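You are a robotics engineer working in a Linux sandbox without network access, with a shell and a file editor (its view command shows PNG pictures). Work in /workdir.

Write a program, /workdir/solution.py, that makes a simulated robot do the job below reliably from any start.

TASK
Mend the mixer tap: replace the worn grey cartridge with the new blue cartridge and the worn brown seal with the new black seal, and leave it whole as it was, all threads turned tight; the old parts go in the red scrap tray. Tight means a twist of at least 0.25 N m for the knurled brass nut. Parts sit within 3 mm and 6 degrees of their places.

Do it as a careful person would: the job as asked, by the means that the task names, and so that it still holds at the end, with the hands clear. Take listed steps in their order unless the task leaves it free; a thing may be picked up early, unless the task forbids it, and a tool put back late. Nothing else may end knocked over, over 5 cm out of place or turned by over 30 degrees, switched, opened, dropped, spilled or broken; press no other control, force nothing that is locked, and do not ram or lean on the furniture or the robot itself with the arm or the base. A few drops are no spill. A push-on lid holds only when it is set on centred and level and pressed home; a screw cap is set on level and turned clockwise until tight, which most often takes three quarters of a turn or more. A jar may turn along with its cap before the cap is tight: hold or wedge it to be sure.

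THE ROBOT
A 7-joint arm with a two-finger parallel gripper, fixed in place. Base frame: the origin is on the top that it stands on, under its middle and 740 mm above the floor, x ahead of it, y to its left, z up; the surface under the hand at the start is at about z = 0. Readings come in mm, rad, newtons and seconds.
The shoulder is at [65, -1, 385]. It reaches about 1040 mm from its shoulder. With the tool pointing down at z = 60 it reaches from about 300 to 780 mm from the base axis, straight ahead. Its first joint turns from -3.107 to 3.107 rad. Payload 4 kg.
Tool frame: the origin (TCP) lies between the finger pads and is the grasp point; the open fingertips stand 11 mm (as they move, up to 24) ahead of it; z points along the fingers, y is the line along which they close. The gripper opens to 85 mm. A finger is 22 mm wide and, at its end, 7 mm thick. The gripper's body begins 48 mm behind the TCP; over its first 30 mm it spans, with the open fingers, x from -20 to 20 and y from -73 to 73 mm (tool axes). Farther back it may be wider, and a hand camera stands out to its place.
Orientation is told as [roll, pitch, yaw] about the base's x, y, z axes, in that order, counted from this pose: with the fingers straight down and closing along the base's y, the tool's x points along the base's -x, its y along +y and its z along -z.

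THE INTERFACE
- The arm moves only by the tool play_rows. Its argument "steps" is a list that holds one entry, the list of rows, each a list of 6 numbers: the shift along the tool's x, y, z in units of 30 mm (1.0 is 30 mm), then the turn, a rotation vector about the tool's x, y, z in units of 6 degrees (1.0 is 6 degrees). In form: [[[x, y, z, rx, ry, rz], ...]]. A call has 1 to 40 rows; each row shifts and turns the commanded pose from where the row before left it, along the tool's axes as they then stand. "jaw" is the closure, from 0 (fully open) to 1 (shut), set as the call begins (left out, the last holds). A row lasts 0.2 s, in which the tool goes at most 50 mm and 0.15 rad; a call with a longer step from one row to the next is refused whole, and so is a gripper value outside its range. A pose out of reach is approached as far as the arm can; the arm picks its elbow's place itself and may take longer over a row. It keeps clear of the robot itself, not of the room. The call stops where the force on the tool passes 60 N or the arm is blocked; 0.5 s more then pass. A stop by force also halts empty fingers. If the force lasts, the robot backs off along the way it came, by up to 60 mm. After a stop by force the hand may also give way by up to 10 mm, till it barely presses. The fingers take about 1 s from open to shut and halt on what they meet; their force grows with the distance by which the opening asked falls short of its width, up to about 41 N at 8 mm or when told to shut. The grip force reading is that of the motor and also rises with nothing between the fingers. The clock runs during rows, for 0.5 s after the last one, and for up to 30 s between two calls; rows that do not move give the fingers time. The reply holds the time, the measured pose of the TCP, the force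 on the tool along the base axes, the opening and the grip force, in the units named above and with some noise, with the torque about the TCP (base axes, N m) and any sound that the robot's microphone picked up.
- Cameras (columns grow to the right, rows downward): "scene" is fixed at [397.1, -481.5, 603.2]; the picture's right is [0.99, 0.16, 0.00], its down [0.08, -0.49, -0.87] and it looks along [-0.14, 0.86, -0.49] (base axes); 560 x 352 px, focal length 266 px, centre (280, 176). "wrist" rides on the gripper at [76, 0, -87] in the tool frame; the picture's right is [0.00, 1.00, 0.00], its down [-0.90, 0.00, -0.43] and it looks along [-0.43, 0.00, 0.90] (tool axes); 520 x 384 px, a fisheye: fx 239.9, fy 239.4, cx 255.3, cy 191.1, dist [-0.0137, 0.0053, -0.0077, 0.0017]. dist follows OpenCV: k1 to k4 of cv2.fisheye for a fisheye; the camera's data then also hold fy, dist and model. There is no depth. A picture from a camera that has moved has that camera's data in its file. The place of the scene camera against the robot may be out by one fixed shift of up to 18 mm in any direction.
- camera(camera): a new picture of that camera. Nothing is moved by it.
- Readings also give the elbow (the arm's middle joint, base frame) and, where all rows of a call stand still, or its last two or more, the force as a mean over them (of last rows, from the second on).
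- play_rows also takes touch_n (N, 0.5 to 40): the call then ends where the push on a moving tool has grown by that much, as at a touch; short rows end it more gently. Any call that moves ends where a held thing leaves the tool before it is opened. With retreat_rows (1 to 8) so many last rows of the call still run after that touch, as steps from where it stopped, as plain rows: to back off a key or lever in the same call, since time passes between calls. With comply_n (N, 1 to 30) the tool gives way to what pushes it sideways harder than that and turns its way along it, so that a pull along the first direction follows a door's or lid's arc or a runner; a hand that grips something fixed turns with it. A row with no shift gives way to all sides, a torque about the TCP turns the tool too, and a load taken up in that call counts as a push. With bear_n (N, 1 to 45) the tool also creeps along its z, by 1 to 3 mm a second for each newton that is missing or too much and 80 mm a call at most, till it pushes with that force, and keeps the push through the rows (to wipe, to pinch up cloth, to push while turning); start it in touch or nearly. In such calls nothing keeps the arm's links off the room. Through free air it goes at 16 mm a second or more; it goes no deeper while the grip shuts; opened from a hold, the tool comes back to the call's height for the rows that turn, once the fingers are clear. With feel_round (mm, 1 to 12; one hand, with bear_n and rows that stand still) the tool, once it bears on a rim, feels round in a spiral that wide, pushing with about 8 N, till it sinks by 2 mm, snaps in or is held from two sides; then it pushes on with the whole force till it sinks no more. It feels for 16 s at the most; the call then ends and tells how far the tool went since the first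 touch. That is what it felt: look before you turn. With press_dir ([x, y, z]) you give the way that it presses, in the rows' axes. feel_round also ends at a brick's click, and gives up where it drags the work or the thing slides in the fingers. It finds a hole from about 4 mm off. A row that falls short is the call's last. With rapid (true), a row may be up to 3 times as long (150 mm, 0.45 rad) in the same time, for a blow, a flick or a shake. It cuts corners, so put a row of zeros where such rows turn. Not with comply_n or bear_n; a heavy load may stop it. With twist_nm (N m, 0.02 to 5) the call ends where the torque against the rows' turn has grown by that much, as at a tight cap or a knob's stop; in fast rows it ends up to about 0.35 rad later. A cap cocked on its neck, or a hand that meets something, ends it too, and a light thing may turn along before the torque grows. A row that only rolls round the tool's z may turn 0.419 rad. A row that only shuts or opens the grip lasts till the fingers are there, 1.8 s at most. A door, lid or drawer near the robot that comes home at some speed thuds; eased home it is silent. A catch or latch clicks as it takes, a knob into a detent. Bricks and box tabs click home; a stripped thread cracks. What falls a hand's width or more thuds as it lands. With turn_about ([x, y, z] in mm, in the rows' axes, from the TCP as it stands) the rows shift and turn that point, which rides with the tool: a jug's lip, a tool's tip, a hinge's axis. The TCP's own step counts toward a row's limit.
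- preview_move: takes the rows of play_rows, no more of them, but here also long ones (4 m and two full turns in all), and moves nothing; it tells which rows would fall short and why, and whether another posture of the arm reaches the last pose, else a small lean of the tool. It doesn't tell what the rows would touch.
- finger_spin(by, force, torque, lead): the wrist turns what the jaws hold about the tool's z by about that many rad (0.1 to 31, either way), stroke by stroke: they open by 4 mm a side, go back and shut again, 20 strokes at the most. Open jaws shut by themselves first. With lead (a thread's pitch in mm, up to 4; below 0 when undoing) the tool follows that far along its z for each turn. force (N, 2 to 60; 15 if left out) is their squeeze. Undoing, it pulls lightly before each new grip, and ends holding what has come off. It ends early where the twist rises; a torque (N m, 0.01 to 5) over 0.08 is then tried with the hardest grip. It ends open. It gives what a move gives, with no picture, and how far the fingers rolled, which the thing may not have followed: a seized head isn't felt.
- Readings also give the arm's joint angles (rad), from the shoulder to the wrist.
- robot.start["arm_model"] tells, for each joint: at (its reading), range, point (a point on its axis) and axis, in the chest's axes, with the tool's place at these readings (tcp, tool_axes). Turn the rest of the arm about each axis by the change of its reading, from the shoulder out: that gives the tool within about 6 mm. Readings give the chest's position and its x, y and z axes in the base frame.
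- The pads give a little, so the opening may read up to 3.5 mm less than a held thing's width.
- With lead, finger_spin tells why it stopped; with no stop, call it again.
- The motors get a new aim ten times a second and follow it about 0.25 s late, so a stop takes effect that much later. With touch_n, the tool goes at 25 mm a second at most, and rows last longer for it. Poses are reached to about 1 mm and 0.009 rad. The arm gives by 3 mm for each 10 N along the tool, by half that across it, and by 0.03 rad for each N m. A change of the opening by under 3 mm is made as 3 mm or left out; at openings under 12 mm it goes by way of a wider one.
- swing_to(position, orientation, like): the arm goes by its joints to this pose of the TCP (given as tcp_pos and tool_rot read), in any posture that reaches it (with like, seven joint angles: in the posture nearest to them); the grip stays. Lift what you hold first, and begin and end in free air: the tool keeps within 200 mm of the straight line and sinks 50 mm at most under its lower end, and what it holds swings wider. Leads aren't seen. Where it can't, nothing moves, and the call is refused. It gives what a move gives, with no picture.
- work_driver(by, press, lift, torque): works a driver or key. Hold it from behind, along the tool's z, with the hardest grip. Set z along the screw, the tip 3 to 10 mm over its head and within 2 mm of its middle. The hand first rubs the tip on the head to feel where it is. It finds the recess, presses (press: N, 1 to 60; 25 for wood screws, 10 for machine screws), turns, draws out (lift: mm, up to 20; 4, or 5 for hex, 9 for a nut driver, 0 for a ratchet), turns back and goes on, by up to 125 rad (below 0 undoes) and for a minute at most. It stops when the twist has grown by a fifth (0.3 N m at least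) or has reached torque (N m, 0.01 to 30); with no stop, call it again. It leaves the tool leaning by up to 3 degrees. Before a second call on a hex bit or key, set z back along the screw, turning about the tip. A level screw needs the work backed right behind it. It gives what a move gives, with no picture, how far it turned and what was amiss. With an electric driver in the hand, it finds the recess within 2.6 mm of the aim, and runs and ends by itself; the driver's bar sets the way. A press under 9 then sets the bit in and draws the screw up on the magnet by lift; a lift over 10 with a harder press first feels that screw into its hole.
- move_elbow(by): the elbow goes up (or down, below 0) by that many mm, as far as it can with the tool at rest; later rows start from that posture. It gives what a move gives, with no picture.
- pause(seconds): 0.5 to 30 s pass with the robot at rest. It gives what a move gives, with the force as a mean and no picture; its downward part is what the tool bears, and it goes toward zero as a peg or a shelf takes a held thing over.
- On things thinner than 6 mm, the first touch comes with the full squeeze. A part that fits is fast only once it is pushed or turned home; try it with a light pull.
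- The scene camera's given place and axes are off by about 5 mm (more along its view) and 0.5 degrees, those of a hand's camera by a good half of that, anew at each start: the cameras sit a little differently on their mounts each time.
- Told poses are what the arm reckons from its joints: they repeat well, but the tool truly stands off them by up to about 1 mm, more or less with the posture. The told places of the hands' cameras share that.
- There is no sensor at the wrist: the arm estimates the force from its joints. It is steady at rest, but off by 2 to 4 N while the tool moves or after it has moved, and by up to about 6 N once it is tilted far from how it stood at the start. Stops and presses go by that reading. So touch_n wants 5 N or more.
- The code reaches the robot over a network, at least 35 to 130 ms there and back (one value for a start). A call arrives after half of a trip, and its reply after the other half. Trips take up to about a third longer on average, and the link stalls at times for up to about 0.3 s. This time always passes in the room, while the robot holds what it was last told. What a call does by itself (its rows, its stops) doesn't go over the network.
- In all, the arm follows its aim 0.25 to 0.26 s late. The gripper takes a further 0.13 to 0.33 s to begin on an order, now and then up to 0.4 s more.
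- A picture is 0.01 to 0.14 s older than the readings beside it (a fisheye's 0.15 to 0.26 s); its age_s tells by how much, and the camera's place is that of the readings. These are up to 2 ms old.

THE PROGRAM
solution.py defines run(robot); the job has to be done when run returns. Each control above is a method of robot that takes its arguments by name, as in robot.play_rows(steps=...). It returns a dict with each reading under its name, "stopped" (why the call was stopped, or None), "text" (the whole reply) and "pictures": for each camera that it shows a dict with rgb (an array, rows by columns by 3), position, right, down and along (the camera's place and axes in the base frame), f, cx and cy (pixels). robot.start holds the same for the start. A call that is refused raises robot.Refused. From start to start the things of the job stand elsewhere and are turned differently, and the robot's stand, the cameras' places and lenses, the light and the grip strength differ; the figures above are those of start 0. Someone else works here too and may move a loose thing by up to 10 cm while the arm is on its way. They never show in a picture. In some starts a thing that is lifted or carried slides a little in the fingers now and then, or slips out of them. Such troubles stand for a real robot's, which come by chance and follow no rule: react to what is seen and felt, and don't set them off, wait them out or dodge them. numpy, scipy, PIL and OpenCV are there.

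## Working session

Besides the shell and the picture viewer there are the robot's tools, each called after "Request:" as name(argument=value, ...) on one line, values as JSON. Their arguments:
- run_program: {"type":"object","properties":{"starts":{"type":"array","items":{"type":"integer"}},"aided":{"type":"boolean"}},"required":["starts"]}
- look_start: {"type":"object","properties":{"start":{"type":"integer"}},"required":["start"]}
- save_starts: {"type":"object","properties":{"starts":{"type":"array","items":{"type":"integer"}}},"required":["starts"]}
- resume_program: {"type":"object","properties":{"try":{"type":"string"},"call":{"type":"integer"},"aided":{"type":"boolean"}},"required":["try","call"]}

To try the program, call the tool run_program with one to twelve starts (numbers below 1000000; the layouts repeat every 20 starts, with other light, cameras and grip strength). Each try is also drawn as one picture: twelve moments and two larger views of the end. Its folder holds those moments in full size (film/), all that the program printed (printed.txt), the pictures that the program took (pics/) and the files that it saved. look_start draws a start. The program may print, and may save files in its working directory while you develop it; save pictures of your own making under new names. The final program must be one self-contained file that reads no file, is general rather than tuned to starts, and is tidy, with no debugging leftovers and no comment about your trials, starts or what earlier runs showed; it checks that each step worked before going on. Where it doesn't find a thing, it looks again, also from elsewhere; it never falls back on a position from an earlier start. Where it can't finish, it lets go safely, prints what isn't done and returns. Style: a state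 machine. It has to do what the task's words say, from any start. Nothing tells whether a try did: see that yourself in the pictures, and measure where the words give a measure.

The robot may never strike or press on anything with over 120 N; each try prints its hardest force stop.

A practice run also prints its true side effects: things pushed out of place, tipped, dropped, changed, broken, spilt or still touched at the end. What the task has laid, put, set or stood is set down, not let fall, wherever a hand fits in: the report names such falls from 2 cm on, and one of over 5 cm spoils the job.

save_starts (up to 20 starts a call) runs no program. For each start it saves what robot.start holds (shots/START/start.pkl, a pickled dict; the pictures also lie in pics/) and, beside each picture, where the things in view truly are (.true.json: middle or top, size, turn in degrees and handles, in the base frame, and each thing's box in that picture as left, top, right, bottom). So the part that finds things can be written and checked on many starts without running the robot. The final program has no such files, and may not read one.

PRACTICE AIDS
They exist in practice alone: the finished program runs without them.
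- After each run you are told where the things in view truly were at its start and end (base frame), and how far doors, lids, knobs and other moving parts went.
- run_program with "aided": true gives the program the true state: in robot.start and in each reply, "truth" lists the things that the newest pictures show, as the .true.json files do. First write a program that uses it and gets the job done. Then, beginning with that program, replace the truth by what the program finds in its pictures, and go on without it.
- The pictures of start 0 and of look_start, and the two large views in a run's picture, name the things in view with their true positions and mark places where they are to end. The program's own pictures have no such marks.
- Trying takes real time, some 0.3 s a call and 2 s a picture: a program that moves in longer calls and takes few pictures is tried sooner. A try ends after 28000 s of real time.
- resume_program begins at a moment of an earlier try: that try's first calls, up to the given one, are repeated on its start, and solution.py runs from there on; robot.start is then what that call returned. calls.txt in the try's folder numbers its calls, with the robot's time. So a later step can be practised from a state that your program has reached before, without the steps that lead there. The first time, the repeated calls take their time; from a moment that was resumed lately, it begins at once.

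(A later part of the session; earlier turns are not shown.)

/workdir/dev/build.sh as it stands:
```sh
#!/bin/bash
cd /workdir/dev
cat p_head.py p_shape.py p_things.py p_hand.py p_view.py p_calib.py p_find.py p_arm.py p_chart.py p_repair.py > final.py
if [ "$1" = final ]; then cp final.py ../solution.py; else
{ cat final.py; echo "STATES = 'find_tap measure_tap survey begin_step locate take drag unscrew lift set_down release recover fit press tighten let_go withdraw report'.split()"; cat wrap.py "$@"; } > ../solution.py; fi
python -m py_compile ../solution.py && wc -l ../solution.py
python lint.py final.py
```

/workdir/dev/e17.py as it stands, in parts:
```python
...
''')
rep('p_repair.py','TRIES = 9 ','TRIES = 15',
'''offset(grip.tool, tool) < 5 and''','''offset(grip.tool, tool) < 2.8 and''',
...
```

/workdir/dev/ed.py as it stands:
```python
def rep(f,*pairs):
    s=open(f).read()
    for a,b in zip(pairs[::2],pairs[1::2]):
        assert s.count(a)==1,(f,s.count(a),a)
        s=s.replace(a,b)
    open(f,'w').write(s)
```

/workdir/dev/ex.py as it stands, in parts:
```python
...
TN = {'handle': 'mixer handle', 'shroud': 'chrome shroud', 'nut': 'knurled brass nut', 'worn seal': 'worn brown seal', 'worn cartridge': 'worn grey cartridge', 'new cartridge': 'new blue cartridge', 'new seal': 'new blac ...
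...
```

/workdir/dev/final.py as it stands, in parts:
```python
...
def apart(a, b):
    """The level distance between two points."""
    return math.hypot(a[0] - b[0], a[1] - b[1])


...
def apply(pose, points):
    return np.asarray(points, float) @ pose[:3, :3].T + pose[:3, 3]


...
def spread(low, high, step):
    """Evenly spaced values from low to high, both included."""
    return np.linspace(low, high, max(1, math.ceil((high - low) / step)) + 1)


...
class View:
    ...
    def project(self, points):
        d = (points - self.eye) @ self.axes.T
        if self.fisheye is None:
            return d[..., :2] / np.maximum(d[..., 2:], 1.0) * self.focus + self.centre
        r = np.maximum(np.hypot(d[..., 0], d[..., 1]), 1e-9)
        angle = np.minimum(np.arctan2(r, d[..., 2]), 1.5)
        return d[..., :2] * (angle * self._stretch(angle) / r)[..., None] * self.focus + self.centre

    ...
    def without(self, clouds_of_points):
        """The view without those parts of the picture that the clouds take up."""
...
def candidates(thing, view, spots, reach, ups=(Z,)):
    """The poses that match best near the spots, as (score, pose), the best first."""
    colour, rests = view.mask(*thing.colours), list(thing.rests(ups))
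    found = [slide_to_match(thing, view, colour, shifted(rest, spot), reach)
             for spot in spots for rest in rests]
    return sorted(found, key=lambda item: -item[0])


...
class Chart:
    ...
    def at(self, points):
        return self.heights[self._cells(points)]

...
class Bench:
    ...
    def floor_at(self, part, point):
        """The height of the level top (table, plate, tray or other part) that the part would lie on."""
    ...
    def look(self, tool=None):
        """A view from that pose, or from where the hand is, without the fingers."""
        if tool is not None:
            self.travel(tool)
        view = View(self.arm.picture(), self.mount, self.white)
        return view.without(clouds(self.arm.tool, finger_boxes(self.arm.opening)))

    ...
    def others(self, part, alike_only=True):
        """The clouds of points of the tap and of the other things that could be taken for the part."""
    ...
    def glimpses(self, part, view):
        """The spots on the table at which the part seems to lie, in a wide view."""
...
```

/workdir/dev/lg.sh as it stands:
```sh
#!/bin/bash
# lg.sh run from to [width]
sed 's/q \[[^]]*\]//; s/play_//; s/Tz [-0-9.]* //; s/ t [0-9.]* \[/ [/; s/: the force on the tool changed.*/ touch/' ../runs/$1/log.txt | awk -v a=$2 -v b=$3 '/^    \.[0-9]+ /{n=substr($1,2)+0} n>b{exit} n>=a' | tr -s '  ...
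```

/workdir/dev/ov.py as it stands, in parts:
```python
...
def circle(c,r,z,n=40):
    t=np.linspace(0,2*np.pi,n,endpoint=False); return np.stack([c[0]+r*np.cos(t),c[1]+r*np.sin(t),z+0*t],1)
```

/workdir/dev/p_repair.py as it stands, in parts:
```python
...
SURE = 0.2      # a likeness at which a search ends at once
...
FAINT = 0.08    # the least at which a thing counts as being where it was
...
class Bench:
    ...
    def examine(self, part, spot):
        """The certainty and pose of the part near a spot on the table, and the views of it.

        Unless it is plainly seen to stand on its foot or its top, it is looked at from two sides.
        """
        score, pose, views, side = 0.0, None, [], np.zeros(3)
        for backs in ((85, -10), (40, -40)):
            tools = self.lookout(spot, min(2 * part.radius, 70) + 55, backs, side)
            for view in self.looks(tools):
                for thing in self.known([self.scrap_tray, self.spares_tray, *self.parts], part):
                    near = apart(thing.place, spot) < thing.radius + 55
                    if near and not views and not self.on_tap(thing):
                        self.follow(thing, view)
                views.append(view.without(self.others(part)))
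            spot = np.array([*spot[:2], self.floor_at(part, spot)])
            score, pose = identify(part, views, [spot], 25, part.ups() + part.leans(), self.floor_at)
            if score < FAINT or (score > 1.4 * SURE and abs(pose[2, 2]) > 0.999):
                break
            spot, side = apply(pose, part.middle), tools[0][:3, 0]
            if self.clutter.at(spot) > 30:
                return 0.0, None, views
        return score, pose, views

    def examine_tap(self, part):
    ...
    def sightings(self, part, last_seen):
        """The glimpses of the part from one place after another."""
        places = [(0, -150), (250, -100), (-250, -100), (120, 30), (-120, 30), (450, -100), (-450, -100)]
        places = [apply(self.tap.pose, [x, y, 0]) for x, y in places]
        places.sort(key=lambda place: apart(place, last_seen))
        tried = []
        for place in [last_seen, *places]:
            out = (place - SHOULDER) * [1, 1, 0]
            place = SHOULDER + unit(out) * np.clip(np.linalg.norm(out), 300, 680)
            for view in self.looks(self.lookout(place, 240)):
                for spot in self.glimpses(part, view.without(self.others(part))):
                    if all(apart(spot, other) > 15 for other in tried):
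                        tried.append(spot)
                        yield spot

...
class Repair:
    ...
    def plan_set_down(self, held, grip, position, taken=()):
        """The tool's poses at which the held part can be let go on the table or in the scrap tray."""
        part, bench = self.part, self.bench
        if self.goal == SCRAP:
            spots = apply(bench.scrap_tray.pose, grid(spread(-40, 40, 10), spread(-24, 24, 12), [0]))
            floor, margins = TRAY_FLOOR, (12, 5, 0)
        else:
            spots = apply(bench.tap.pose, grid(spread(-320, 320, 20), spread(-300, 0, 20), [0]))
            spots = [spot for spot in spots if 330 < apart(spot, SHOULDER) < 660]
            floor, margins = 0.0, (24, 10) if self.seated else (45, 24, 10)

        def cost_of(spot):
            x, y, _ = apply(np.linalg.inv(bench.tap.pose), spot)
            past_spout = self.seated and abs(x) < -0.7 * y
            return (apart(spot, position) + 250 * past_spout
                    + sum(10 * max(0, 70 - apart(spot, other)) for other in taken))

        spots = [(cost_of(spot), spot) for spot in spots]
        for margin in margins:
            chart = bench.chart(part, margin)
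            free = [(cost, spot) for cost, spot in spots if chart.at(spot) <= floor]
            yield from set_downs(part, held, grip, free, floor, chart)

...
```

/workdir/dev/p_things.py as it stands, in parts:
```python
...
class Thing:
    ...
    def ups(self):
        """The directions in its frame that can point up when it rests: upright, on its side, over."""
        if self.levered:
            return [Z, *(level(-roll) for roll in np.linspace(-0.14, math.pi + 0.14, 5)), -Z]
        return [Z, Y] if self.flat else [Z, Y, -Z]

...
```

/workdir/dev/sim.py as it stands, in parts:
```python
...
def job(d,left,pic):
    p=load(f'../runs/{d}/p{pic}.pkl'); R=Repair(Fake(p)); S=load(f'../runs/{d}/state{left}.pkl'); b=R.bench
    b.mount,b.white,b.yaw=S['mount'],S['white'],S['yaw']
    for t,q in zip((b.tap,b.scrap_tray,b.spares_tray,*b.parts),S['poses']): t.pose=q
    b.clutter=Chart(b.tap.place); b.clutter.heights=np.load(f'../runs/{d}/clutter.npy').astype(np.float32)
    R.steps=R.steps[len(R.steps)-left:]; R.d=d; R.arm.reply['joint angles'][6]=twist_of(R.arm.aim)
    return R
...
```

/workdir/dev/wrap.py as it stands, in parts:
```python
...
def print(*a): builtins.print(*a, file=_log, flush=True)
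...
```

```bash
cd /workdir/dev && ./lg.sh 040_start76 50 442 150 | grep -E "examine|2[34][0-9]\.?[0-9]? ?\] L|BEGIN|The " | grep -vE "^ \.[0-9]+ (move_|swing)" | awk '!/^ \.[0-9]+ 1 \[/' | cut -c1-80
```

```text
The handle has slipped out of the fingers.
 examine_tap(handle) -> (0.11 <[-4.4 -5.2 88.1] tilt 171 yaw -178>) p63 6.7s
 .64 2 [-27.6 -37.1 240.7] L0.1 F [0.1, 0.3, -0.1] w 85.1 
 examine(handle) -> (0.06 <[ -8.2 -33.6 26.8] tilt 90 yaw -98>) p78 13.9s
 examine(handle) -> (0.00 None) p84 4.2s
 examine(handle) -> (0.13 <[-196.9 -66. 29. ] tilt 180 yaw 94>) p96 14.5s
 .97 12 [-119.5 29.4 240.6] L0.2 F [0.1, -0.2, 0.0] w 85.1 
 examine(handle) -> (0.10 <[-46.4 20. 31. ] tilt 180 yaw -161>) p111 14.9s
 .112 13 [ -0.5 -151. 240.4] L0.2 F [0.4, 0.7, 0.7] w 85.1 
 examine(handle) -> (0.00 None) p120 4.5s
 examine(handle) -> (0.12 <[11. 22. 28.2] tilt 90 yaw 73>) p132 15.6s
 examine(handle) -> (0.07 <[50.6 3.6 31. ] tilt 180 yaw 148>) p144 13.3s
 .145 12 [119.2 29.3 240.3] L0.1 F [-0.9, 0.6, -0.1] w 85.1 
 examine(handle) -> (0.00 None) p153 3.3s
 examine(handle) -> (0.08 <[-160.2 20.2 29. ] tilt 180 yaw -169>) p161 4.7s
 .162 5 [-209.2 -83.3 239.5] L0.2 F [0.3, 1.2, 0.3] w 85.1 
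 .168 4 [-208.9 -82.5 240.1] L0.2 F [-0.5, 0.9, 0.6] w 85.1 
 examine(handle) -> (0.09 <[-164.5 -54.4 29. ] tilt 180 yaw 101>) p180 12.8s
 examine(handle) -> (0.10 <[-187.2 -33.9 29. ] tilt 180 yaw 119>) p192 12.6s
 .193 34 [ 187.7 -108.5 240.2] L0.0 F [-0.1, -0.2, 0.2] w 85.1 
 examine(handle) -> (0.00 None) p201 4.0s
 examine(handle) -> (0.00 None) p208 3.4s
 examine(handle) -> (0.07 <[-148.8 -63.2 54.6] tilt 158 yaw -3>) p214 4.8s
 .215 10 [-383.7 81.8 240.3] L0.3 F [0.0, 0.2, 1.2] w 85.1 
 examine(handle) -> (0.07 <[-667.5 3.7 25. ] tilt 180 yaw -175>) p240 9.5s
 .244 9 [-78.1 116.8 239.9] L0.2 F [-0.6, 0.0, 0.4] w 85.1 
 examine(handle) -> (0.00 None) p246 3.8s
 examine(handle) -> (0.00 None) p252 4.2s
 .253 13 [ 190.7 -126.9 240.7] L0.1 F [-0.3, 0.8, 0.2] w 85.1 
 examine(handle) -> (0.00 None) p261 3.1s
The handle is set aside.
BEGIN_STEP [handle] call 261 t 601.1
 examine(handle) -> (0.15 <[-191.2 -59.5 29. ] tilt 180 yaw 99>) p274 14.1s
 .275 12 [-195.4 -66.8 241.2] L0.2 F [-0.3, 0.6, 1.1] w 85.1 
 .281 4 [-197. -66.1 239.8] L0.2 F [0.2, 0.6, 0.4] w 85.1 
 examine(handle) -> (0.08 <[-250.5 -65. 33.7] tilt 90 yaw 57>) p287 4.8s
 .291 7 [ 53. 121.9 232.7] L0.1 F [0.2, -0.7, 0.8] w 85.1 
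 examine(handle) -> (0.00 None) p293 3.8s
 examine(handle) -> (0.09 <[-204. -38.3 58.2] tilt 156 yaw 114>) p307 12.7s
 .308 34 [-208.7 -82.2 240.4] L0.2 F [-0.5, -0.4, 0.8] w 85.1 
 .314 4 [-209. -82.7 240.1] L0.3 F [-0.3, 0.4, 1.7] w 85.1 
 examine(handle) -> (0.16 <[-183.8 -58.4 29. ] tilt 180 yaw 100>) p326 12.7s
 .327 12 [-119.6 30.9 240.2] L0.1 F [-0.1, 0.2, 0.5] w 85.1 
 examine(handle) -> (0.00 None) p335 4.2s
 examine(handle) -> (0.00 None) p341 3.7s
 .344 24 [ 0.1 -150.1 240.7] L0.3 F [0.3, 0.6, 0.3] w 85.1 
 examine(handle) -> (0.00 None) p354 4.0s
 examine(handle) -> (0.08 <[-15.7 -51. 22.2] tilt 91 yaw -85>) p366 14.3s
 examine(handle) -> (0.00 None) p372 4.4s
 .375 15 [-383.3 83.9 240. ] L0.2 F [0.5, 0.4, -0.2] w 85.1 
 .381 4 [-383. 84.2 240. ] L0.3 F [-0.3, 1.2, 1.3] w 85.1 
 examine(handle) -> (0.08 <[-666.6 -64.3 25. ] tilt 180 yaw -0>) p404 9.3s
 examine(handle) -> (0.07 <[-641.1 -75.1 25. ] tilt 180 yaw -51>) p410 4.5s
 examine(handle) -> (0.00 None) p422 13.2s
 .423 30 [119. 28.2 237.9] L0.0 F [-1.1, -0.2, -0.5] w 85.1 
 .429 4 [119.9 30.3 239.8] L0.1 F [0.4, 0.8, 1.9] w 85.1 
 examine(handle) -> (0.25 <[-222.3 -20.6 4. ] tilt 0 yaw -44>) p441 13.9s
```

```bash
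cd /workdir/dev && cat > z1.py <<'E'
# z1.py run left name pics...: glimpses in wide views, with truth
from ex import *
d,left,name=sys.argv[1],int(sys.argv[2]),sys.argv[3]; ps=list(map(int,sys.argv[4:])); R=job(d,left,ps[0]); b=R.bench
part=[p for p in b.parts if p.name==name][0]; part.pose=None; ims=[]; inv=np.linalg.inv(b.tap.pose)
for p in ps:
    v=look(R,p); w=v.without(b.others(part)); T=[t for t in v.pic['truth'] if t['name']==TN[name]]
    g=b.glimpses(part,w); im=v.pic['rgb'].copy(); im[w.open==0]//=2
    for s in g: cv2.circle(im,tuple(v.project(s).round().astype(int)),5,(255,0,255),1)
    if T:
        c=np.array(T[0]['centre']); cv2.circle(im,tuple(v.project(c).round().astype(int)),2,(255,255,0),1)
        s=c*[1,1,0]; s[2]=b.floor_at(part,s); k=candidates(part,w,[s],10,part.ups())[0]
        print(p,'true score %.3f'%k[0],apply(inv@k[1],part.middle),apply(inv,c),[apply(inv,s).round().tolist() for s in g])
    ims.append(im)
while len(ims)%2: ims.append(ims[0]*0)
cv2.imwrite('/tmp/a.png',np.vstack([np.hstack(ims[i:i+2]) for i in range(0,len(ims),2)])[...,::-1])
E
ls ../runs/040_start76/state*; python z1.py 040_start76 8 handle 66 99 114 170
```

```text
../runs/040_start76/state0.pkl
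../runs/040_start76/state1.pkl
../runs/040_start76/state2.pkl
../runs/040_start76/state3.pkl
../runs/040_start76/state4.pkl
../runs/040_start76/state5.pkl
../runs/040_start76/state6.pkl
../runs/040_start76/state7.pkl
../runs/040_start76/state8.pkl
66 true score 0.053 [-236.7   -34.12   16.5 ] [-249.83  -36.64   17.  ] [[-46.0, -23.0, 57.0], [-21.0, 82.0, 17.0], [-198.0, -52.0, 16.0]]
99 true score 0.071 [-238.18  -35.48   16.5 ] [-249.83  -36.64   17.  ] [[-211.0, -59.0, 21.0], [-32.0, 83.0, 41.0], [-28.0, -7.0, 23.0]]
114 true score 0.047 [-247.54  -36.76   16.5 ] [-249.83  -36.64   17.  ] [[-66.0, 88.0, 51.0], [46.0, -29.0, 23.0], [38.0, -58.0, 57.0]]Traceback (most recent call last):
  File "/workdir/dev/z1.py", line 6, in <module>
    v=look(R,p); w=v.without(b.others(part)); T=[t for t in v.pic['truth'] if t['name']==TN[name]]
  File "/workdir/dev/sim.py", line 19, in look
    p=load(f'../runs/{R.d}/p{pic}.pkl'); R.arm.reply.update(tcp_pos=p['tcp'],tool_rot=p['rot'],width=p['width']); R.arm.aim=R.arm.tool; R.arm.reply['joint angles'][6]=twist_of(R.arm.aim)
  File "/workdir/dev/tools.py", line 3, in load
    def load(p): return pickle.load(open(p,'rb'))
                                    ~~~~^^^^^^^^
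FileNotFoundError: [Errno 2] No such file or directory: '../runs/040_start76/p170.pkl'
```

View /tmp/a.png

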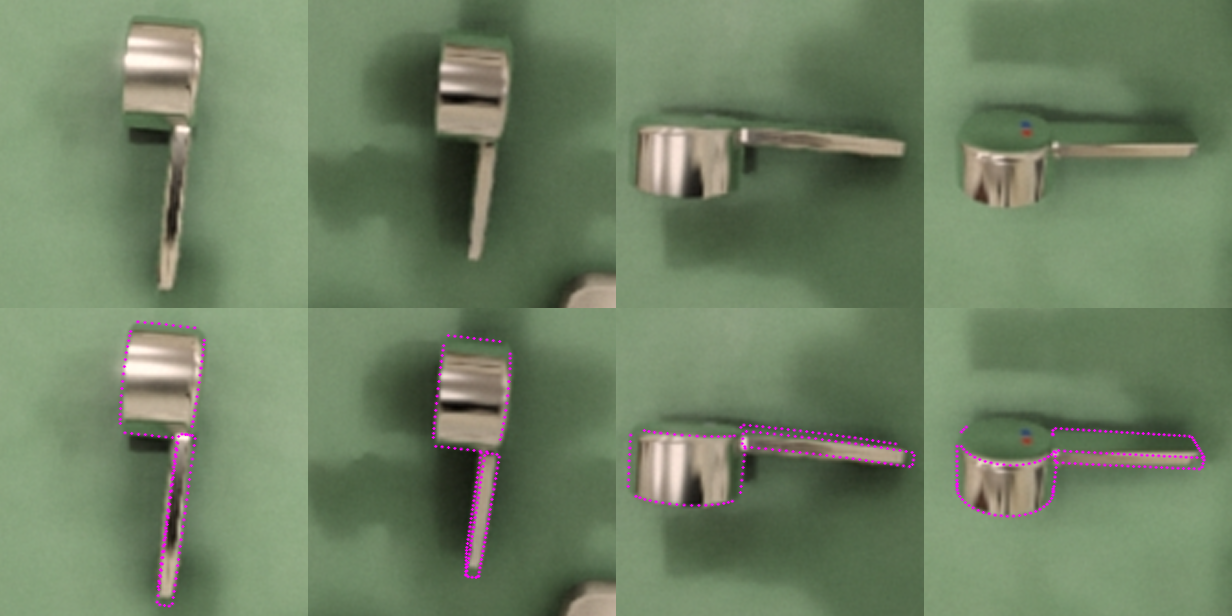

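```bash
cd /workdir/dev && python z1.py 040_start76 8 handle 66 99 114 164
```

```text
66 true score 0.053 [-236.7   -34.12   16.5 ] [-249.83  -36.64   17.  ] [[-46.0, -23.0, 57.0], [-21.0, 82.0, 17.0], [-198.0, -52.0, 16.0]]
99 true score 0.071 [-238.18  -35.48   16.5 ] [-249.83  -36.64   17.  ] [[-211.0, -59.0, 21.0], [-32.0, 83.0, 41.0], [-28.0, -7.0, 23.0]]
114 true score 0.047 [-247.54  -36.76   16.5 ] [-249.83  -36.64   17.  ] [[-66.0, 88.0, 51.0], [46.0, -29.0, 23.0], [38.0, -58.0, 57.0]]
164 true score 0.091 [-247.02  -36.6    16.5 ] [-249.83  -36.64   17.  ] [[-212.0, -48.0, 21.0], [-183.0, -39.0, 21.0], [-204.0, -13.0, 21.0]]
```

View /tmp/a.png

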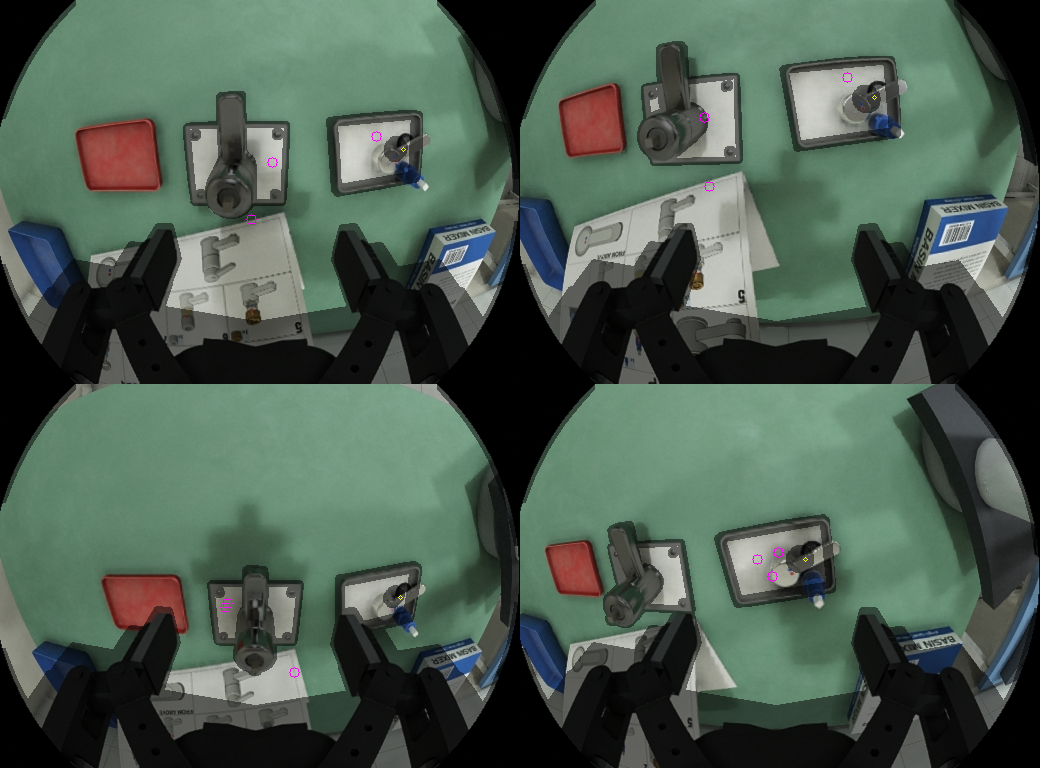

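```bash
cd /workdir/dev && cat ed.py x3.py && python - <<'E'
from ed import rep
rep('p_repair.py','''            if score < FAINT or (score > 1.4 * SURE and abs(pose[2, 2]) > 0.999):
                break
            spot, side = apply(pose, part.middle), tools[0][:3, 0]
            if self.clutter.at(spot) > 30:
                return 0.0, None, views
        return score, pose, views
''','''            if score < FAINT or self.clutter.at(apply(pose, part.middle)) > 30:
                return 0.0, None, views
            if score > 1.4 * SURE and abs(pose[2, 2]) > 0.999:
                break
            spot, side = apply(pose, part.middle), tools[0][:3, 0]
        return score, pose, views
''')
E
```

```text
def rep(f,*pairs):
    s=open(f).read()
    for a,b in zip(pairs[::2],pairs[1::2]):
        assert s.count(a)==1,(f,s.count(a),a)
        s=s.replace(a,b)
    open(f,'w').write(s)
# coverage of the grip planner over random resting poses
from sim import *
import random
LEFT=eval(sys.argv[2]) if len(sys.argv)>2 else [10,9,8,7,6,5,4,3]
runs=[d[8:] for d in sorted(glob.glob('../runs/027_start*'))]
def f(k,dbg=0):
    rng=random.Random(k); d=rng.choice(runs); left=rng.choice(LEFT); pic=int(os.path.basename(glob.glob(f'../runs/{d}/p*.pkl')[0])[1:-4])
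    R=job(d,left,pic); b=R.bench; part=R.part; ch=b.chart(part); rests=list(part.rests(part.ups()))
    ups=sorted({tuple(r[2,:3].round(2)) for r in rests}); ups=[u for u in ups if not part.levered or u[1]>-.1]; up=rng.choice(ups if not part.flat or rng.random()<.2 else [(0,0,1)]); rest=rng.choice([r for r in rests if np.allclose(r[2,:3],up,atol=.02)])
    def ok(p):
        pose=shifted(rest,p+b.floor_at(part,p)*Z); return pose if ch.clearance(apply(pose,part.shape.skin))>-.3 else None
    while True:
        p=apply(b.tap.pose,[rng.uniform(-260,260),rng.uniform(-220,110),0])
        if ok(p) is not None: break
    w=level(rng.uniform(0,7))
    for _ in range(rng.choice([0,50])):
        if ok(p+w) is None: break
        p=p+w
    part.pose=ok(p); seq=[]; tl=round(math.degrees(tilt_of(part.pose))); tm=0; roll=round(heading(part.pose[2,:3]),1) if part.levered else 0
    if dbg: return R,part
    for _ in range(7):
        t=time.time(); g=R.choose_grip(); tm=max(tm,time.time()-t)
        if g is None: seq.append('drag' if next(drags(part,b.yaw,ch),None) else 'NONE'); break
        held=relative(g.tool,part.pose)
        if R.goal!=FITTED or ((held[:3, :3] @ g.up)[2] < -math.cos(SQUARE) and (g.up[2]>.9 or part.flat and g.up[2]<-.9) and g.width==part.width): break
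        tool=next(R.plan_set_down(held,g,part.place)); pose=tool@held; pose=turned(pose,turn(turn_onto(pose[:3,:3]@g.up,Z)),apply(pose,part.middle)); part.pose=shifted(pose,-apply(pose,part.shape.hull)[:,2].min()*Z)
        seq.append(f'{g.width:.0f}>{math.degrees(tilt_of(part.pose)):.0f}'+(f'(a{apply(held,g.point)[0]:.0f} g{apply(tool@held,part.shape.hull)[:,2].min():.0f} t{math.degrees(tilt_of(tool@held)):.0f})' if len(sys.argv)>3 else ''))
    return k,d,part.name,(tl,roll),' '.join(seq),tm,apply(np.linalg.inv(b.tap.pose),p)[:2],apart(p,SHOULDER)
if __name__=='__main__':
    r=pmap(f,range(int(sys.argv[1]))); from collections import Counter
    for n in sorted({(x[2],x[3]) for x in r}): print(n,dict(Counter(x[4] for x in r if (x[2],x[3])==n)),'t %.1f'%max(x[5] for x in r if (x[2],x[3])==n))
    for x in r:
        if 'NONE' in x[4] or x[4].count('>')>4: print(x[:5])
```

```bash
cd /workdir/dev && python - <<'E'
from ed import rep
rep('p_repair.py','''        places.sort(key=lambda place: apart(place, last_seen))
''','''        places.sort(key=lambda place: apart(place, last_seen - 100 * self.tap.pose[:3, 1]))
''','spread(-300, 0, 20)','spread(-300, -40, 20)')
E
time python x3.py 120 2>&1 | cut -c1-160; ./build.sh final
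```

```text
('handle', (0, 0.0)) {'': 5, '42>0': 1} t 0.3
('handle', (90, 0.1)) {'25>0': 5} t 0.3
('handle', (90, 3.0)) {'25>0': 3} t 0.3
('new cartridge', (0, 0)) {'': 3} t 0.4
('new cartridge', (90, 0)) {'30>0': 1, '22>0': 4, '22>90 22>0': 1} t 1.4
('new cartridge', (180, 0)) {'30>90 22>0': 2, '30>90 30>0': 1} t 0.7
('new seal', (0, 0)) {'': 9, '33>0': 3} t 0.2
('new seal', (90, 0)) {'drag': 1, '33>0': 1} t 0.2
('nut', (0, 0)) {'': 5} t 0.3
('nut', (90, 0)) {'45>0': 5, '45>90 45>0': 1} t 0.4
('nut', (180, 0)) {'45>90 45>0': 5} t 0.5
('pressure ring', (0, 0)) {'': 15} t 0.2
('pressure ring', (90, 0)) {'drag': 1, '35>0': 2} t 0.3
('shroud', (0, 0)) {'': 5} t 0.3
('shroud', (90, 0)) {'51>0': 2, '51>90 51>0': 1} t 0.4
('shroud', (180, 0)) {'51>90 51>0': 3} t 0.3
('worn cartridge', (0, 0)) {'': 8} t 0.2
('worn cartridge', (90, 0)) {'': 7} t 0.1
('worn cartridge', (180, 0)) {'': 6} t 0.4
('worn seal', (0, 0)) {'': 14} t 0.2
1938 ../solution.py
unused globals set()
unused attrs set()
long lines []
real	0m27.440s
user	0m51.743s
sys	0m0.680s
```

Request:
run_program(starts=[310,311,312,313,314,315,316,317,318,319])

```text
start 310: the program ran to its end; ended at 776 s after 520 calls; force stops 0; side effects: none; picture: runs/041_start310/film.png
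truly, at the start (base frame, mm): new blue cartridge middle [412.0, 22.0, 40.0], turned -19.0 degrees; new black seal middle [357.0, 41.0, 8.0], turned -19.0 degrees; chrome shroud middle [554.0, 164.0, 87.0], turned -6.0 degrees; mixer handle middle [551.0, 132.0, 119.0], turned -6.0 degrees; red scrap tray top [741.0, 124.0, 4.0], turned -6.0 degrees; tap leaflet middle [543.0, 415.0, 133.0], turned -17.0 degrees
truly, at the end (base frame, mm): chrome shroud middle [555.0, 163.0, 87.0], turned -5.0 degrees; mixer handle middle [551.0, 132.0, 119.0], turned -6.0 degrees; worn grey cartridge middle [761.0, 114.0, 40.0], turned -7.0 degrees; worn brown seal middle [721.0, 142.0, 8.0], turned -9.0 degrees; red scrap tray top [741.0, 124.0, 4.0], turned -6.0 degrees; red scrap tray middle [741.0, 124.0, 8.0], turned -6.0 degrees
The handle is set aside.
The shroud is set aside.
The nut is set aside.
The pressure ring is set aside.
The worn seal is in the scrap tray.
The worn cartridge is in the scrap tray.
The new cartridge is fitted.
The new seal is fitted.
The pressure ring is fitted.
The nut is fitted.
The shroud is fitted.
The handle is fitted.
The worn seal is in the scrap tray.
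The worn cartridge is in the scrap tray.
The tap is mended.

start 311: the program ran to its end; ended at 802 s after 520 calls; force stops 0; side effects: none; picture: runs/041_start311/film.png
truly, at the start (base frame, mm): new blue cartridge middle [397.0, 165.0, 40.0], turned 24.0 degrees; new black seal middle [344.0, 141.0, 8.0], turned 24.0 degrees; chrome shroud middle [522.0, 253.0, 87.0], turned 0.0 degrees; mixer handle middle [523.0, 222.0, 119.0], turned 0.0 degrees; red scrap tray top [713.0, 234.0, 4.0], turned 0.0 degrees; tap leaflet middle [431.0, 508.0, 133.0], turned 18.0 degrees; spares tray middle [370.0, 153.0, 8.0], turned 24.0 degrees; red scrap tray middle [713.0, 234.0, 8.0], turned 0.0 degrees
truly, at the end (base frame, mm): chrome shroud middle [522.0, 254.0, 87.0], turned 0.0 degrees; mixer handle middle [523.0, 222.0, 119.0], turned 0.0 degrees; worn grey cartridge middle [735.0, 226.0, 40.0], turned 0.0 degrees; worn brown seal middle [693.0, 249.0, 8.0], turned -13.0 degrees; red scrap tray top [714.0, 235.0, 4.0], turned 0.0 degrees; red scrap tray middle [714.0, 235.0, 8.0], turned 0.0 degrees
The handle is set aside.
The shroud is set aside.
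The nut is set aside.
The pressure ring is set aside.
The worn seal is in the scrap tray.
The worn cartridge is in the scrap tray.
The new cartridge is fitted.
The new seal is fitted.
The pressure ring is fitted.
The nut is fitted.
The shroud is fitted.
The handle is fitted.
The worn seal is in the scrap tray.
The worn cartridge is in the scrap tray.
The tap is mended.

start 312: the program ran to its end; ended at 775 s after 518 calls; force stops 0; side effects: none; picture: runs/041_start312/film.png
truly, at the start (base frame, mm): new blue cartridge middle [302.0, 248.0, 40.0], turned 27.0 degrees; new black seal middle [250.0, 222.0, 8.0], turned 27.0 degrees; chrome shroud middle [486.0, 328.0, 87.0], turned 5.0 degrees; mixer handle middle [489.0, 297.0, 119.0], turned 5.0 degrees; red scrap tray top [677.0, 326.0, 4.0], turned 5.0 degrees; spares tray middle [275.0, 235.0, 8.0], turned 27.0 degrees; tap leaflet middle [390.0, 524.0, 133.0], turned -5.0 degrees
truly, at the end (base frame, mm): chrome shroud middle [487.0, 328.0, 87.0], turned 5.0 degrees; mixer handle middle [490.0, 297.0, 119.0], turned 6.0 degrees; worn grey cartridge middle [699.0, 321.0, 40.0], turned 6.0 degrees; worn brown seal middle [657.0, 339.0, 8.0], turned 5.0 degrees; red scrap tray top [678.0, 326.0, 4.0], turned 5.0 degrees; red scrap tray middle [678.0, 326.0, 8.0], turned 5.0 degrees
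The handle is set aside.
The shroud is set aside.
The nut is set aside.
The pressure ring is set aside.
The worn seal is in the scrap tray.
The worn cartridge is in the scrap tray.
The new cartridge is fitted.
The new seal is fitted.
The pressure ring is fitted.
The nut is fitted.
The shroud is fitted.
The handle is fitted.
The worn seal is in the scrap tray.
The worn cartridge is in the scrap tray.
The tap is mended.

start 313: the program ran to its end; ended at 792 s after 537 calls; force stops 0; side effects: none; picture: runs/041_start313/film.png
truly, at the start (base frame, mm): new blue cartridge middle [406.0, 114.0, 40.0], turned -20.0 degrees; new black seal middle [351.0, 134.0, 8.0], turned -20.0 degrees; chrome shroud middle [502.0, 279.0, 87.0], turned 1.0 degrees; mixer handle middle [503.0, 248.0, 119.0], turned 1.0 degrees; red scrap tray top [692.0, 263.0, 4.0], turned 1.0 degrees; tap leaflet middle [430.0, 523.0, 133.0], turned -8.0 degrees
truly, at the end (base frame, mm): chrome shroud middle [502.0, 279.0, 87.0], turned -12.0 degrees; mixer handle middle [503.0, 248.0, 119.0], turned 2.0 degrees; worn grey cartridge middle [714.0, 253.0, 40.0], turned 0.0 degrees; worn brown seal middle [672.0, 276.0, 8.0], turned 2.0 degrees; red scrap tray top [694.0, 264.0, 4.0], turned 1.0 degrees; red scrap tray middle [694.0, 264.0, 8.0], turned 1.0 degrees
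The handle is set aside.
The shroud is set aside.
The nut is set aside.
The pressure ring is set aside.
The worn seal is in the scrap tray.
The worn cartridge is in the scrap tray.
The new cartridge is fitted.
The new seal is fitted.
The pressure ring is fitted.
The nut is fitted.
The shroud is fitted.
The handle is fitted.
The worn seal is in the scrap tray.
The worn cartridge is in the scrap tray.
The tap is mended.

start 314: the program ran to its end; ended at 838 s after 539 calls; force stops 0; side effects: none; picture: runs/041_start314/film.png
truly, at the start (base frame, mm): new blue cartridge middle [264.0, 291.0, 40.0], turned -9.0 degrees; new black seal middle [206.0, 300.0, 8.0], turned -9.0 degrees; chrome shroud middle [438.0, 278.0, 87.0], turned 6.0 degrees; mixer handle middle [441.0, 247.0, 119.0], turned 6.0 degrees; red scrap tray top [629.0, 278.0, 4.0], turned 6.0 degrees
truly, at the end (base frame, mm): chrome shroud middle [439.0, 278.0, 87.0], turned 12.0 degrees; mixer handle middle [442.0, 247.0, 119.0], turned 7.0 degrees; worn grey cartridge middle [651.0, 269.0, 40.0], turned 5.0 degrees; worn brown seal middle [607.0, 289.0, 8.0], turned 4.0 degrees; red scrap tray top [630.0, 278.0, 4.0], turned 6.0 degrees; red scrap tray middle [630.0, 278.0, 8.0], turned 6.0 degrees; tap leaflet middle [526.0, 555.0, 133.0], turned 3.0 degrees
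The handle is set aside.
The shroud is set aside.
The nut is set aside.
The pressure ring is set aside.
The worn seal is in the scrap tray.
The worn cartridge is in the scrap tray.
The new cartridge is fitted.
The new seal is fitted.
The pressure ring is fitted.
The nut is fitted.
The shroud is fitted.
The handle is fitted.
The worn seal is in the scrap tray.
The worn cartridge is in the scrap tray.
The tap is mended.

start 315: the program ran to its end; ended at 826 s after 542 calls; force stops 1, the hardest at 170 N; side effects: none; picture: runs/041_start315/film.png
truly, at the start (base frame, mm): new blue cartridge middle [170.0, -235.0, 40.0], turned -69.0 degrees; new black seal middle [150.0, -181.0, 8.0], turned -69.0 degrees; chrome shroud middle [401.0, -294.0, 87.0], turned -51.0 degrees; mixer handle middle [376.0, -313.0, 119.0], turned -51.0 degrees; red scrap tray top [504.0, -454.0, 4.0], turned -51.0 degrees; tap leaflet middle [509.0, -138.0, 133.0], turned -55.0 degrees; basin mixer box middle [297.0, 251.0, 30.0], turned -48.0 degrees
truly, at the end (base frame, mm): chrome shroud middle [401.0, -295.0, 87.0], turned -51.0 degrees; mixer handle middle [376.0, -313.0, 119.0], turned -51.0 degrees; worn grey cartridge middle [510.0, -476.0, 40.0], turned -53.0 degrees; worn brown seal middle [505.0, -430.0, 8.0], turned -49.0 degrees; red scrap tray top [505.0, -455.0, 4.0], turned -51.0 degrees; red scrap tray middle [505.0, -455.0, 8.0], turned -51.0 degrees; tap leaflet middle [509.0, -138.0, 133.0], turned -55.0 degrees
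The handle is set aside.
The shroud is set aside.
The nut is set aside.
The pressure ring is set aside.
The worn seal is in the scrap tray.
The worn cartridge is in the scrap tray.
The new cartridge is fitted.
The new seal is fitted.
The pressure ring is fitted.
The nut is fitted.
The shroud is fitted.
The handle is fitted.
The worn seal is in the scrap tray.
The worn cartridge is in the scrap tray.
The tap is mended.

start 316: the program ran to its end; ended at 806 s after 528 calls; force stops 0; side effects: none; picture: runs/041_start316/film.png
truly, at the start (base frame, mm): new blue cartridge middle [401.0, -51.0, 40.0], turned -28.0 degrees; new black seal middle [350.0, -23.0, 8.0], turned -28.0 degrees; chrome shroud middle [562.0, -149.0, 87.0], turned -39.0 degrees; mixer handle middle [543.0, -173.0, 119.0], turned -39.0 degrees; red scrap tray top [698.0, -283.0, 4.0], turned -39.0 degrees; red scrap tray middle [698.0, -283.0, 8.0], turned -39.0 degrees; spares tray middle [375.0, -37.0, 8.0], turned -28.0 degrees; tap leaflet middle [784.0, -34.0, 133.0], turned -22.0 degrees
truly, at the end (base frame, mm): chrome shroud middle [562.0, -149.0, 87.0], turned -45.0 degrees; mixer handle middle [542.0, -173.0, 119.0], turned -39.0 degrees; worn grey cartridge middle [711.0, -302.0, 40.0], turned -40.0 degrees; worn brown seal middle [692.0, -259.0, 8.0], turned -48.0 degrees; red scrap tray top [697.0, -282.0, 4.0], turned -38.0 degrees; red scrap tray middle [697.0, -282.0, 8.0], turned -38.0 degrees; tap leaflet middle [784.0, -34.0, 133.0], turned -22.0 degrees
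The handle is set aside.
The shroud is set aside.
The nut is set aside.
The pressure ring is set aside.
The worn seal is in the scrap tray.
The worn cartridge is in the scrap tray.
The new cartridge is fitted.
The new seal is fitted.
The pressure ring is fitted.
The nut is fitted.
The shroud is fitted.
The handle is fitted.
The worn seal is in the scrap tray.
The worn cartridge is in the scrap tray.
The tap is mended.

start 317: the program ran to its end; ended at 757 s after 513 calls; force stops 0; side effects: none; picture: runs/041_start317/film.png
truly, at the start (base frame, mm): new blue cartridge middle [303.0, 183.0, 40.0], turned 2.0 degrees; new black seal middle [246.0, 181.0, 8.0], turned 2.0 degrees; chrome shroud middle [491.0, 217.0, 87.0], turned -4.0 degrees; mixer handle middle [489.0, 185.0, 119.0], turned -4.0 degrees; red scrap tray top [679.0, 184.0, 4.0], turned -4.0 degrees
truly, at the end (base frame, mm): chrome shroud middle [492.0, 217.0, 87.0], turned -4.0 degrees; mixer handle middle [490.0, 185.0, 118.0], turned -4.0 degrees; worn grey cartridge middle [699.0, 171.0, 40.0], turned -5.0 degrees; worn brown seal middle [661.0, 197.0, 8.0], turned -3.0 degrees; red scrap tray top [680.0, 184.0, 4.0], turned -4.0 degrees; red scrap tray middle [680.0, 184.0, 8.0], turned -4.0 degrees
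The handle is set aside.
The shroud is set aside.
The nut is set aside.
The pressure ring is set aside.
The worn seal is in the scrap tray.
The worn cartridge is in the scrap tray.
The new cartridge is fitted.
The new seal is fitted.
The pressure ring is fitted.
The nut is fitted.
The shroud is fitted.
The handle is fitted.
The worn seal is in the scrap tray.
The worn cartridge is in the scrap tray.
The tap is mended.

start 318: the program ran to its end; ended at 784 s after 520 calls; force stops 0; side effects: none; picture: runs/041_start318/film.png
truly, at the start (base frame, mm): new blue cartridge middle [352.0, 211.0, 40.0], turned 39.0 degrees; new black seal middle [307.0, 174.0, 8.0], turned 39.0 degrees; chrome shroud middle [526.0, 240.0, 87.0], turned 0.0 degrees; mixer handle middle [526.0, 209.0, 119.0], turned 0.0 degrees; red scrap tray top [716.0, 221.0, 4.0], turned 0.0 degrees; red scrap tray middle [716.0, 221.0, 8.0], turned 0.0 degrees; spares tray middle [329.0, 192.0, 8.0], turned 39.0 degrees
truly, at the end (base frame, mm): chrome shroud middle [525.0, 240.0, 87.0], turned 0.0 degrees; mixer handle middle [527.0, 209.0, 119.0], turned 0.0 degrees; worn grey cartridge middle [735.0, 219.0, 40.0], turned -2.0 degrees; worn brown seal middle [694.0, 236.0, 8.0], turned -2.0 degrees; red scrap tray top [716.0, 221.0, 4.0], turned 0.0 degrees; red scrap tray middle [716.0, 221.0, 8.0], turned 0.0 degrees
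The handle is set aside.
The shroud is set aside.
The nut is set aside.
The pressure ring is set aside.
The worn seal is in the scrap tray.
The worn cartridge is in the scrap tray.
The new cartridge is fitted.
The new seal is fitted.
The pressure ring is fitted.
The nut is fitted.
The shroud is fitted.
The handle is fitted.
The worn seal is in the scrap tray.
The worn cartridge is in the scrap tray.
The tap is mended.

start 319: the program ran to its end; ended at 1088 s after 662 calls; force stops 0; side effects: none; picture: runs/041_start319/film.png
truly, at the start (base frame, mm): new blue cartridge middle [371.0, 67.0, 40.0], turned 1.0 degrees; new black seal middle [313.0, 66.0, 8.0], turned 1.0 degrees; chrome shroud middle [549.0, 80.0, 87.0], turned -7.0 degrees; mixer handle middle [545.0, 49.0, 119.0], turned -7.0 degrees; red scrap tray top [735.0, 37.0, 4.0], turned -7.0 degrees; tap leaflet middle [599.0, 319.0, 133.0], turned -7.0 degrees; basin mixer box middle [95.0, 398.0, 30.0], turned -4.0 degrees
truly, at the end (base frame, mm): chrome shroud middle [548.0, 80.0, 87.0], turned -8.0 degrees; mixer handle middle [546.0, 49.0, 119.0], turned -6.0 degrees; worn grey cartridge middle [696.0, 54.0, 40.0], turned -8.0 degrees; worn brown seal middle [776.0, 34.0, 8.0], turned 84.0 degrees; red scrap tray top [737.0, 37.0, 4.0], turned -7.0 degrees; red scrap tray middle [737.0, 37.0, 8.0], turned -7.0 degrees; tap leaflet middle [599.0, 319.0, 133.0], turned -7.0 degrees
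The handle is set aside.
The shroud is set aside.
The nut is set aside.
The pressure ring is set aside.
The worn seal is in the scrap tray.
The worn cartridge is in the scrap tray.
The new cartridge is fitted.
The new seal is fitted.
The pressure ring is fitted.
The nut is fitted.
The shroud is fitted.
The handle has slipped out of the fingers.
The handle has slipped out of the fingers.
The handle is fitted.
The worn seal is in the scrap tray.
The worn cartridge is in the scrap tray.
The tap is mended.
```

```bash
cd /workdir/runs/041_start315; head -12 calls.txt | cut -c1-220; grep -n -iE "force|stop|block" calls.txt | cut -c1-260 | head -60
```

```text
1 1.3 s play_rows
2 3.4 s move_elbow
3 4.5 s swing_to
4 6.1 s play_rows
5 6.9 s play_rows
6 7.0 s camera
7 11.6 s play_rows
8 13.1 s play_rows
9 13.2 s camera
10 26.5 s play_rows
11 27.3 s play_rows
12 27.4 s camera
```

```bash
cd /workdir/dev && mkdir -p bak41 && cp p_*.py bak41/ && ./build.sh; ls ../runs/041_start315; head -45 ../runs/041_start315/calls.txt | tr '\n' ';'
```

```text
2020 ../solution.py
unused globals set()
unused attrs set()
long lines []
calls.txt
film
film.png
pics
printed.txt
solution.py
1 1.3 s play_rows;2 3.4 s move_elbow;3 4.5 s swing_to;4 6.1 s play_rows;5 6.9 s play_rows;6 7.0 s camera;7 11.6 s play_rows;8 13.1 s play_rows;9 13.2 s camera;10 26.5 s play_rows;11 27.3 s play_rows;12 27.4 s camera;13 30.0 s move_elbow;14 30.8 s play_rows;15 33.0 s swing_to;16 33.9 s play_rows;17 35.0 s play_rows;18 35.9 s swing_to;19 36.7 s play_rows;20 36.8 s camera;21 39.8 s play_rows;22 41.0 s move_elbow;23 42.3 s swing_to;24 43.1 s play_rows;25 43.2 s camera;26 46.2 s play_rows;27 47.4 s move_elbow;28 48.6 s swing_to;29 49.4 s play_rows;30 49.5 s camera;31 50.7 s play_rows;32 51.5 s swing_to;33 52.3 s play_rows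;34 52.4 s camera;35 55.4 s play_rows;36 57.2 s swing_to;37 58.0 s play_rows;38 58.1 s camera;39 61.3 s play_rows;40 62.2 s move_elbow;41 63.7 s swing_to;42 64.5 s play_rows;43 64.6 s camera;44 70.1 s play_rows;45 70.9 s play_rows;
```

View /workdir/runs/041_start315/film.png

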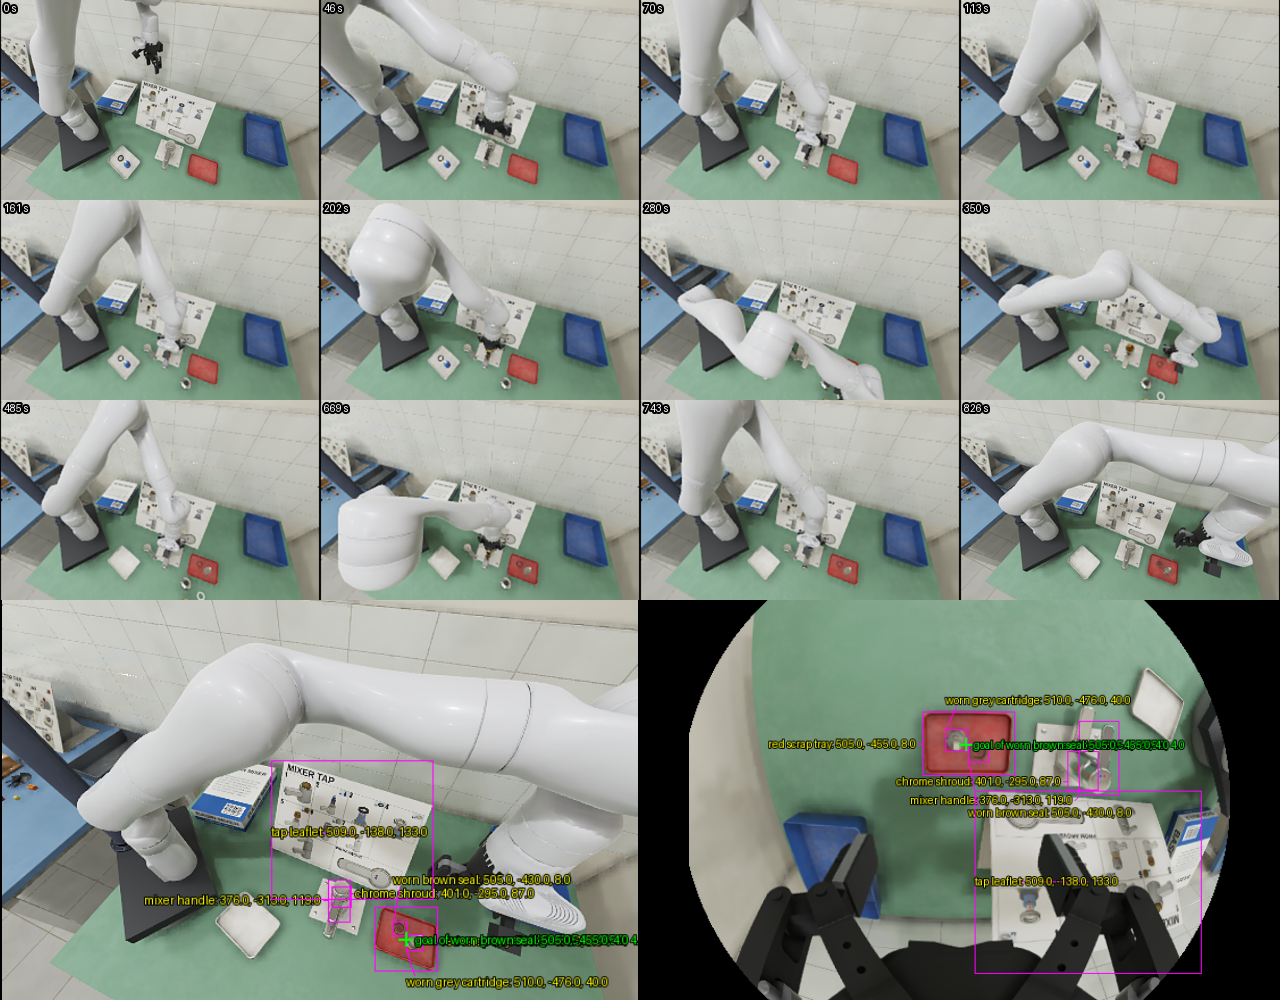

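Request:
run_program(starts=[315], aided=true)

```text
start 315: the program ran to its end; ended at 829 s after 548 calls; force stops 0; side effects: none; picture: runs/042_start315/film.png
truly, at the start (base frame, mm): new blue cartridge middle [170.0, -235.0, 40.0], turned -69.0 degrees; new black seal middle [150.0, -181.0, 8.0], turned -69.0 degrees; chrome shroud middle [401.0, -294.0, 87.0], turned -51.0 degrees; mixer handle middle [376.0, -313.0, 119.0], turned -51.0 degrees; red scrap tray top [504.0, -454.0, 4.0], turned -51.0 degrees; tap leaflet middle [509.0, -138.0, 133.0], turned -55.0 degrees; basin mixer box middle [297.0, 251.0, 30.0], turned -48.0 degrees
truly, at the end (base frame, mm): chrome shroud middle [400.0, -293.0, 87.0], turned -52.0 degrees; mixer handle middle [376.0, -313.0, 119.0], turned -53.0 degrees; worn grey cartridge middle [509.0, -476.0, 40.0], turned -52.0 degrees; worn brown seal middle [504.0, -428.0, 8.0], turned -44.0 degrees; red scrap tray top [504.0, -455.0, 4.0], turned -51.0 degrees; red scrap tray middle [504.0, -455.0, 8.0], turned -51.0 degrees; tap leaflet middle [509.0, -138.0, 133.0], turned -55.0 degrees
left 0
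```

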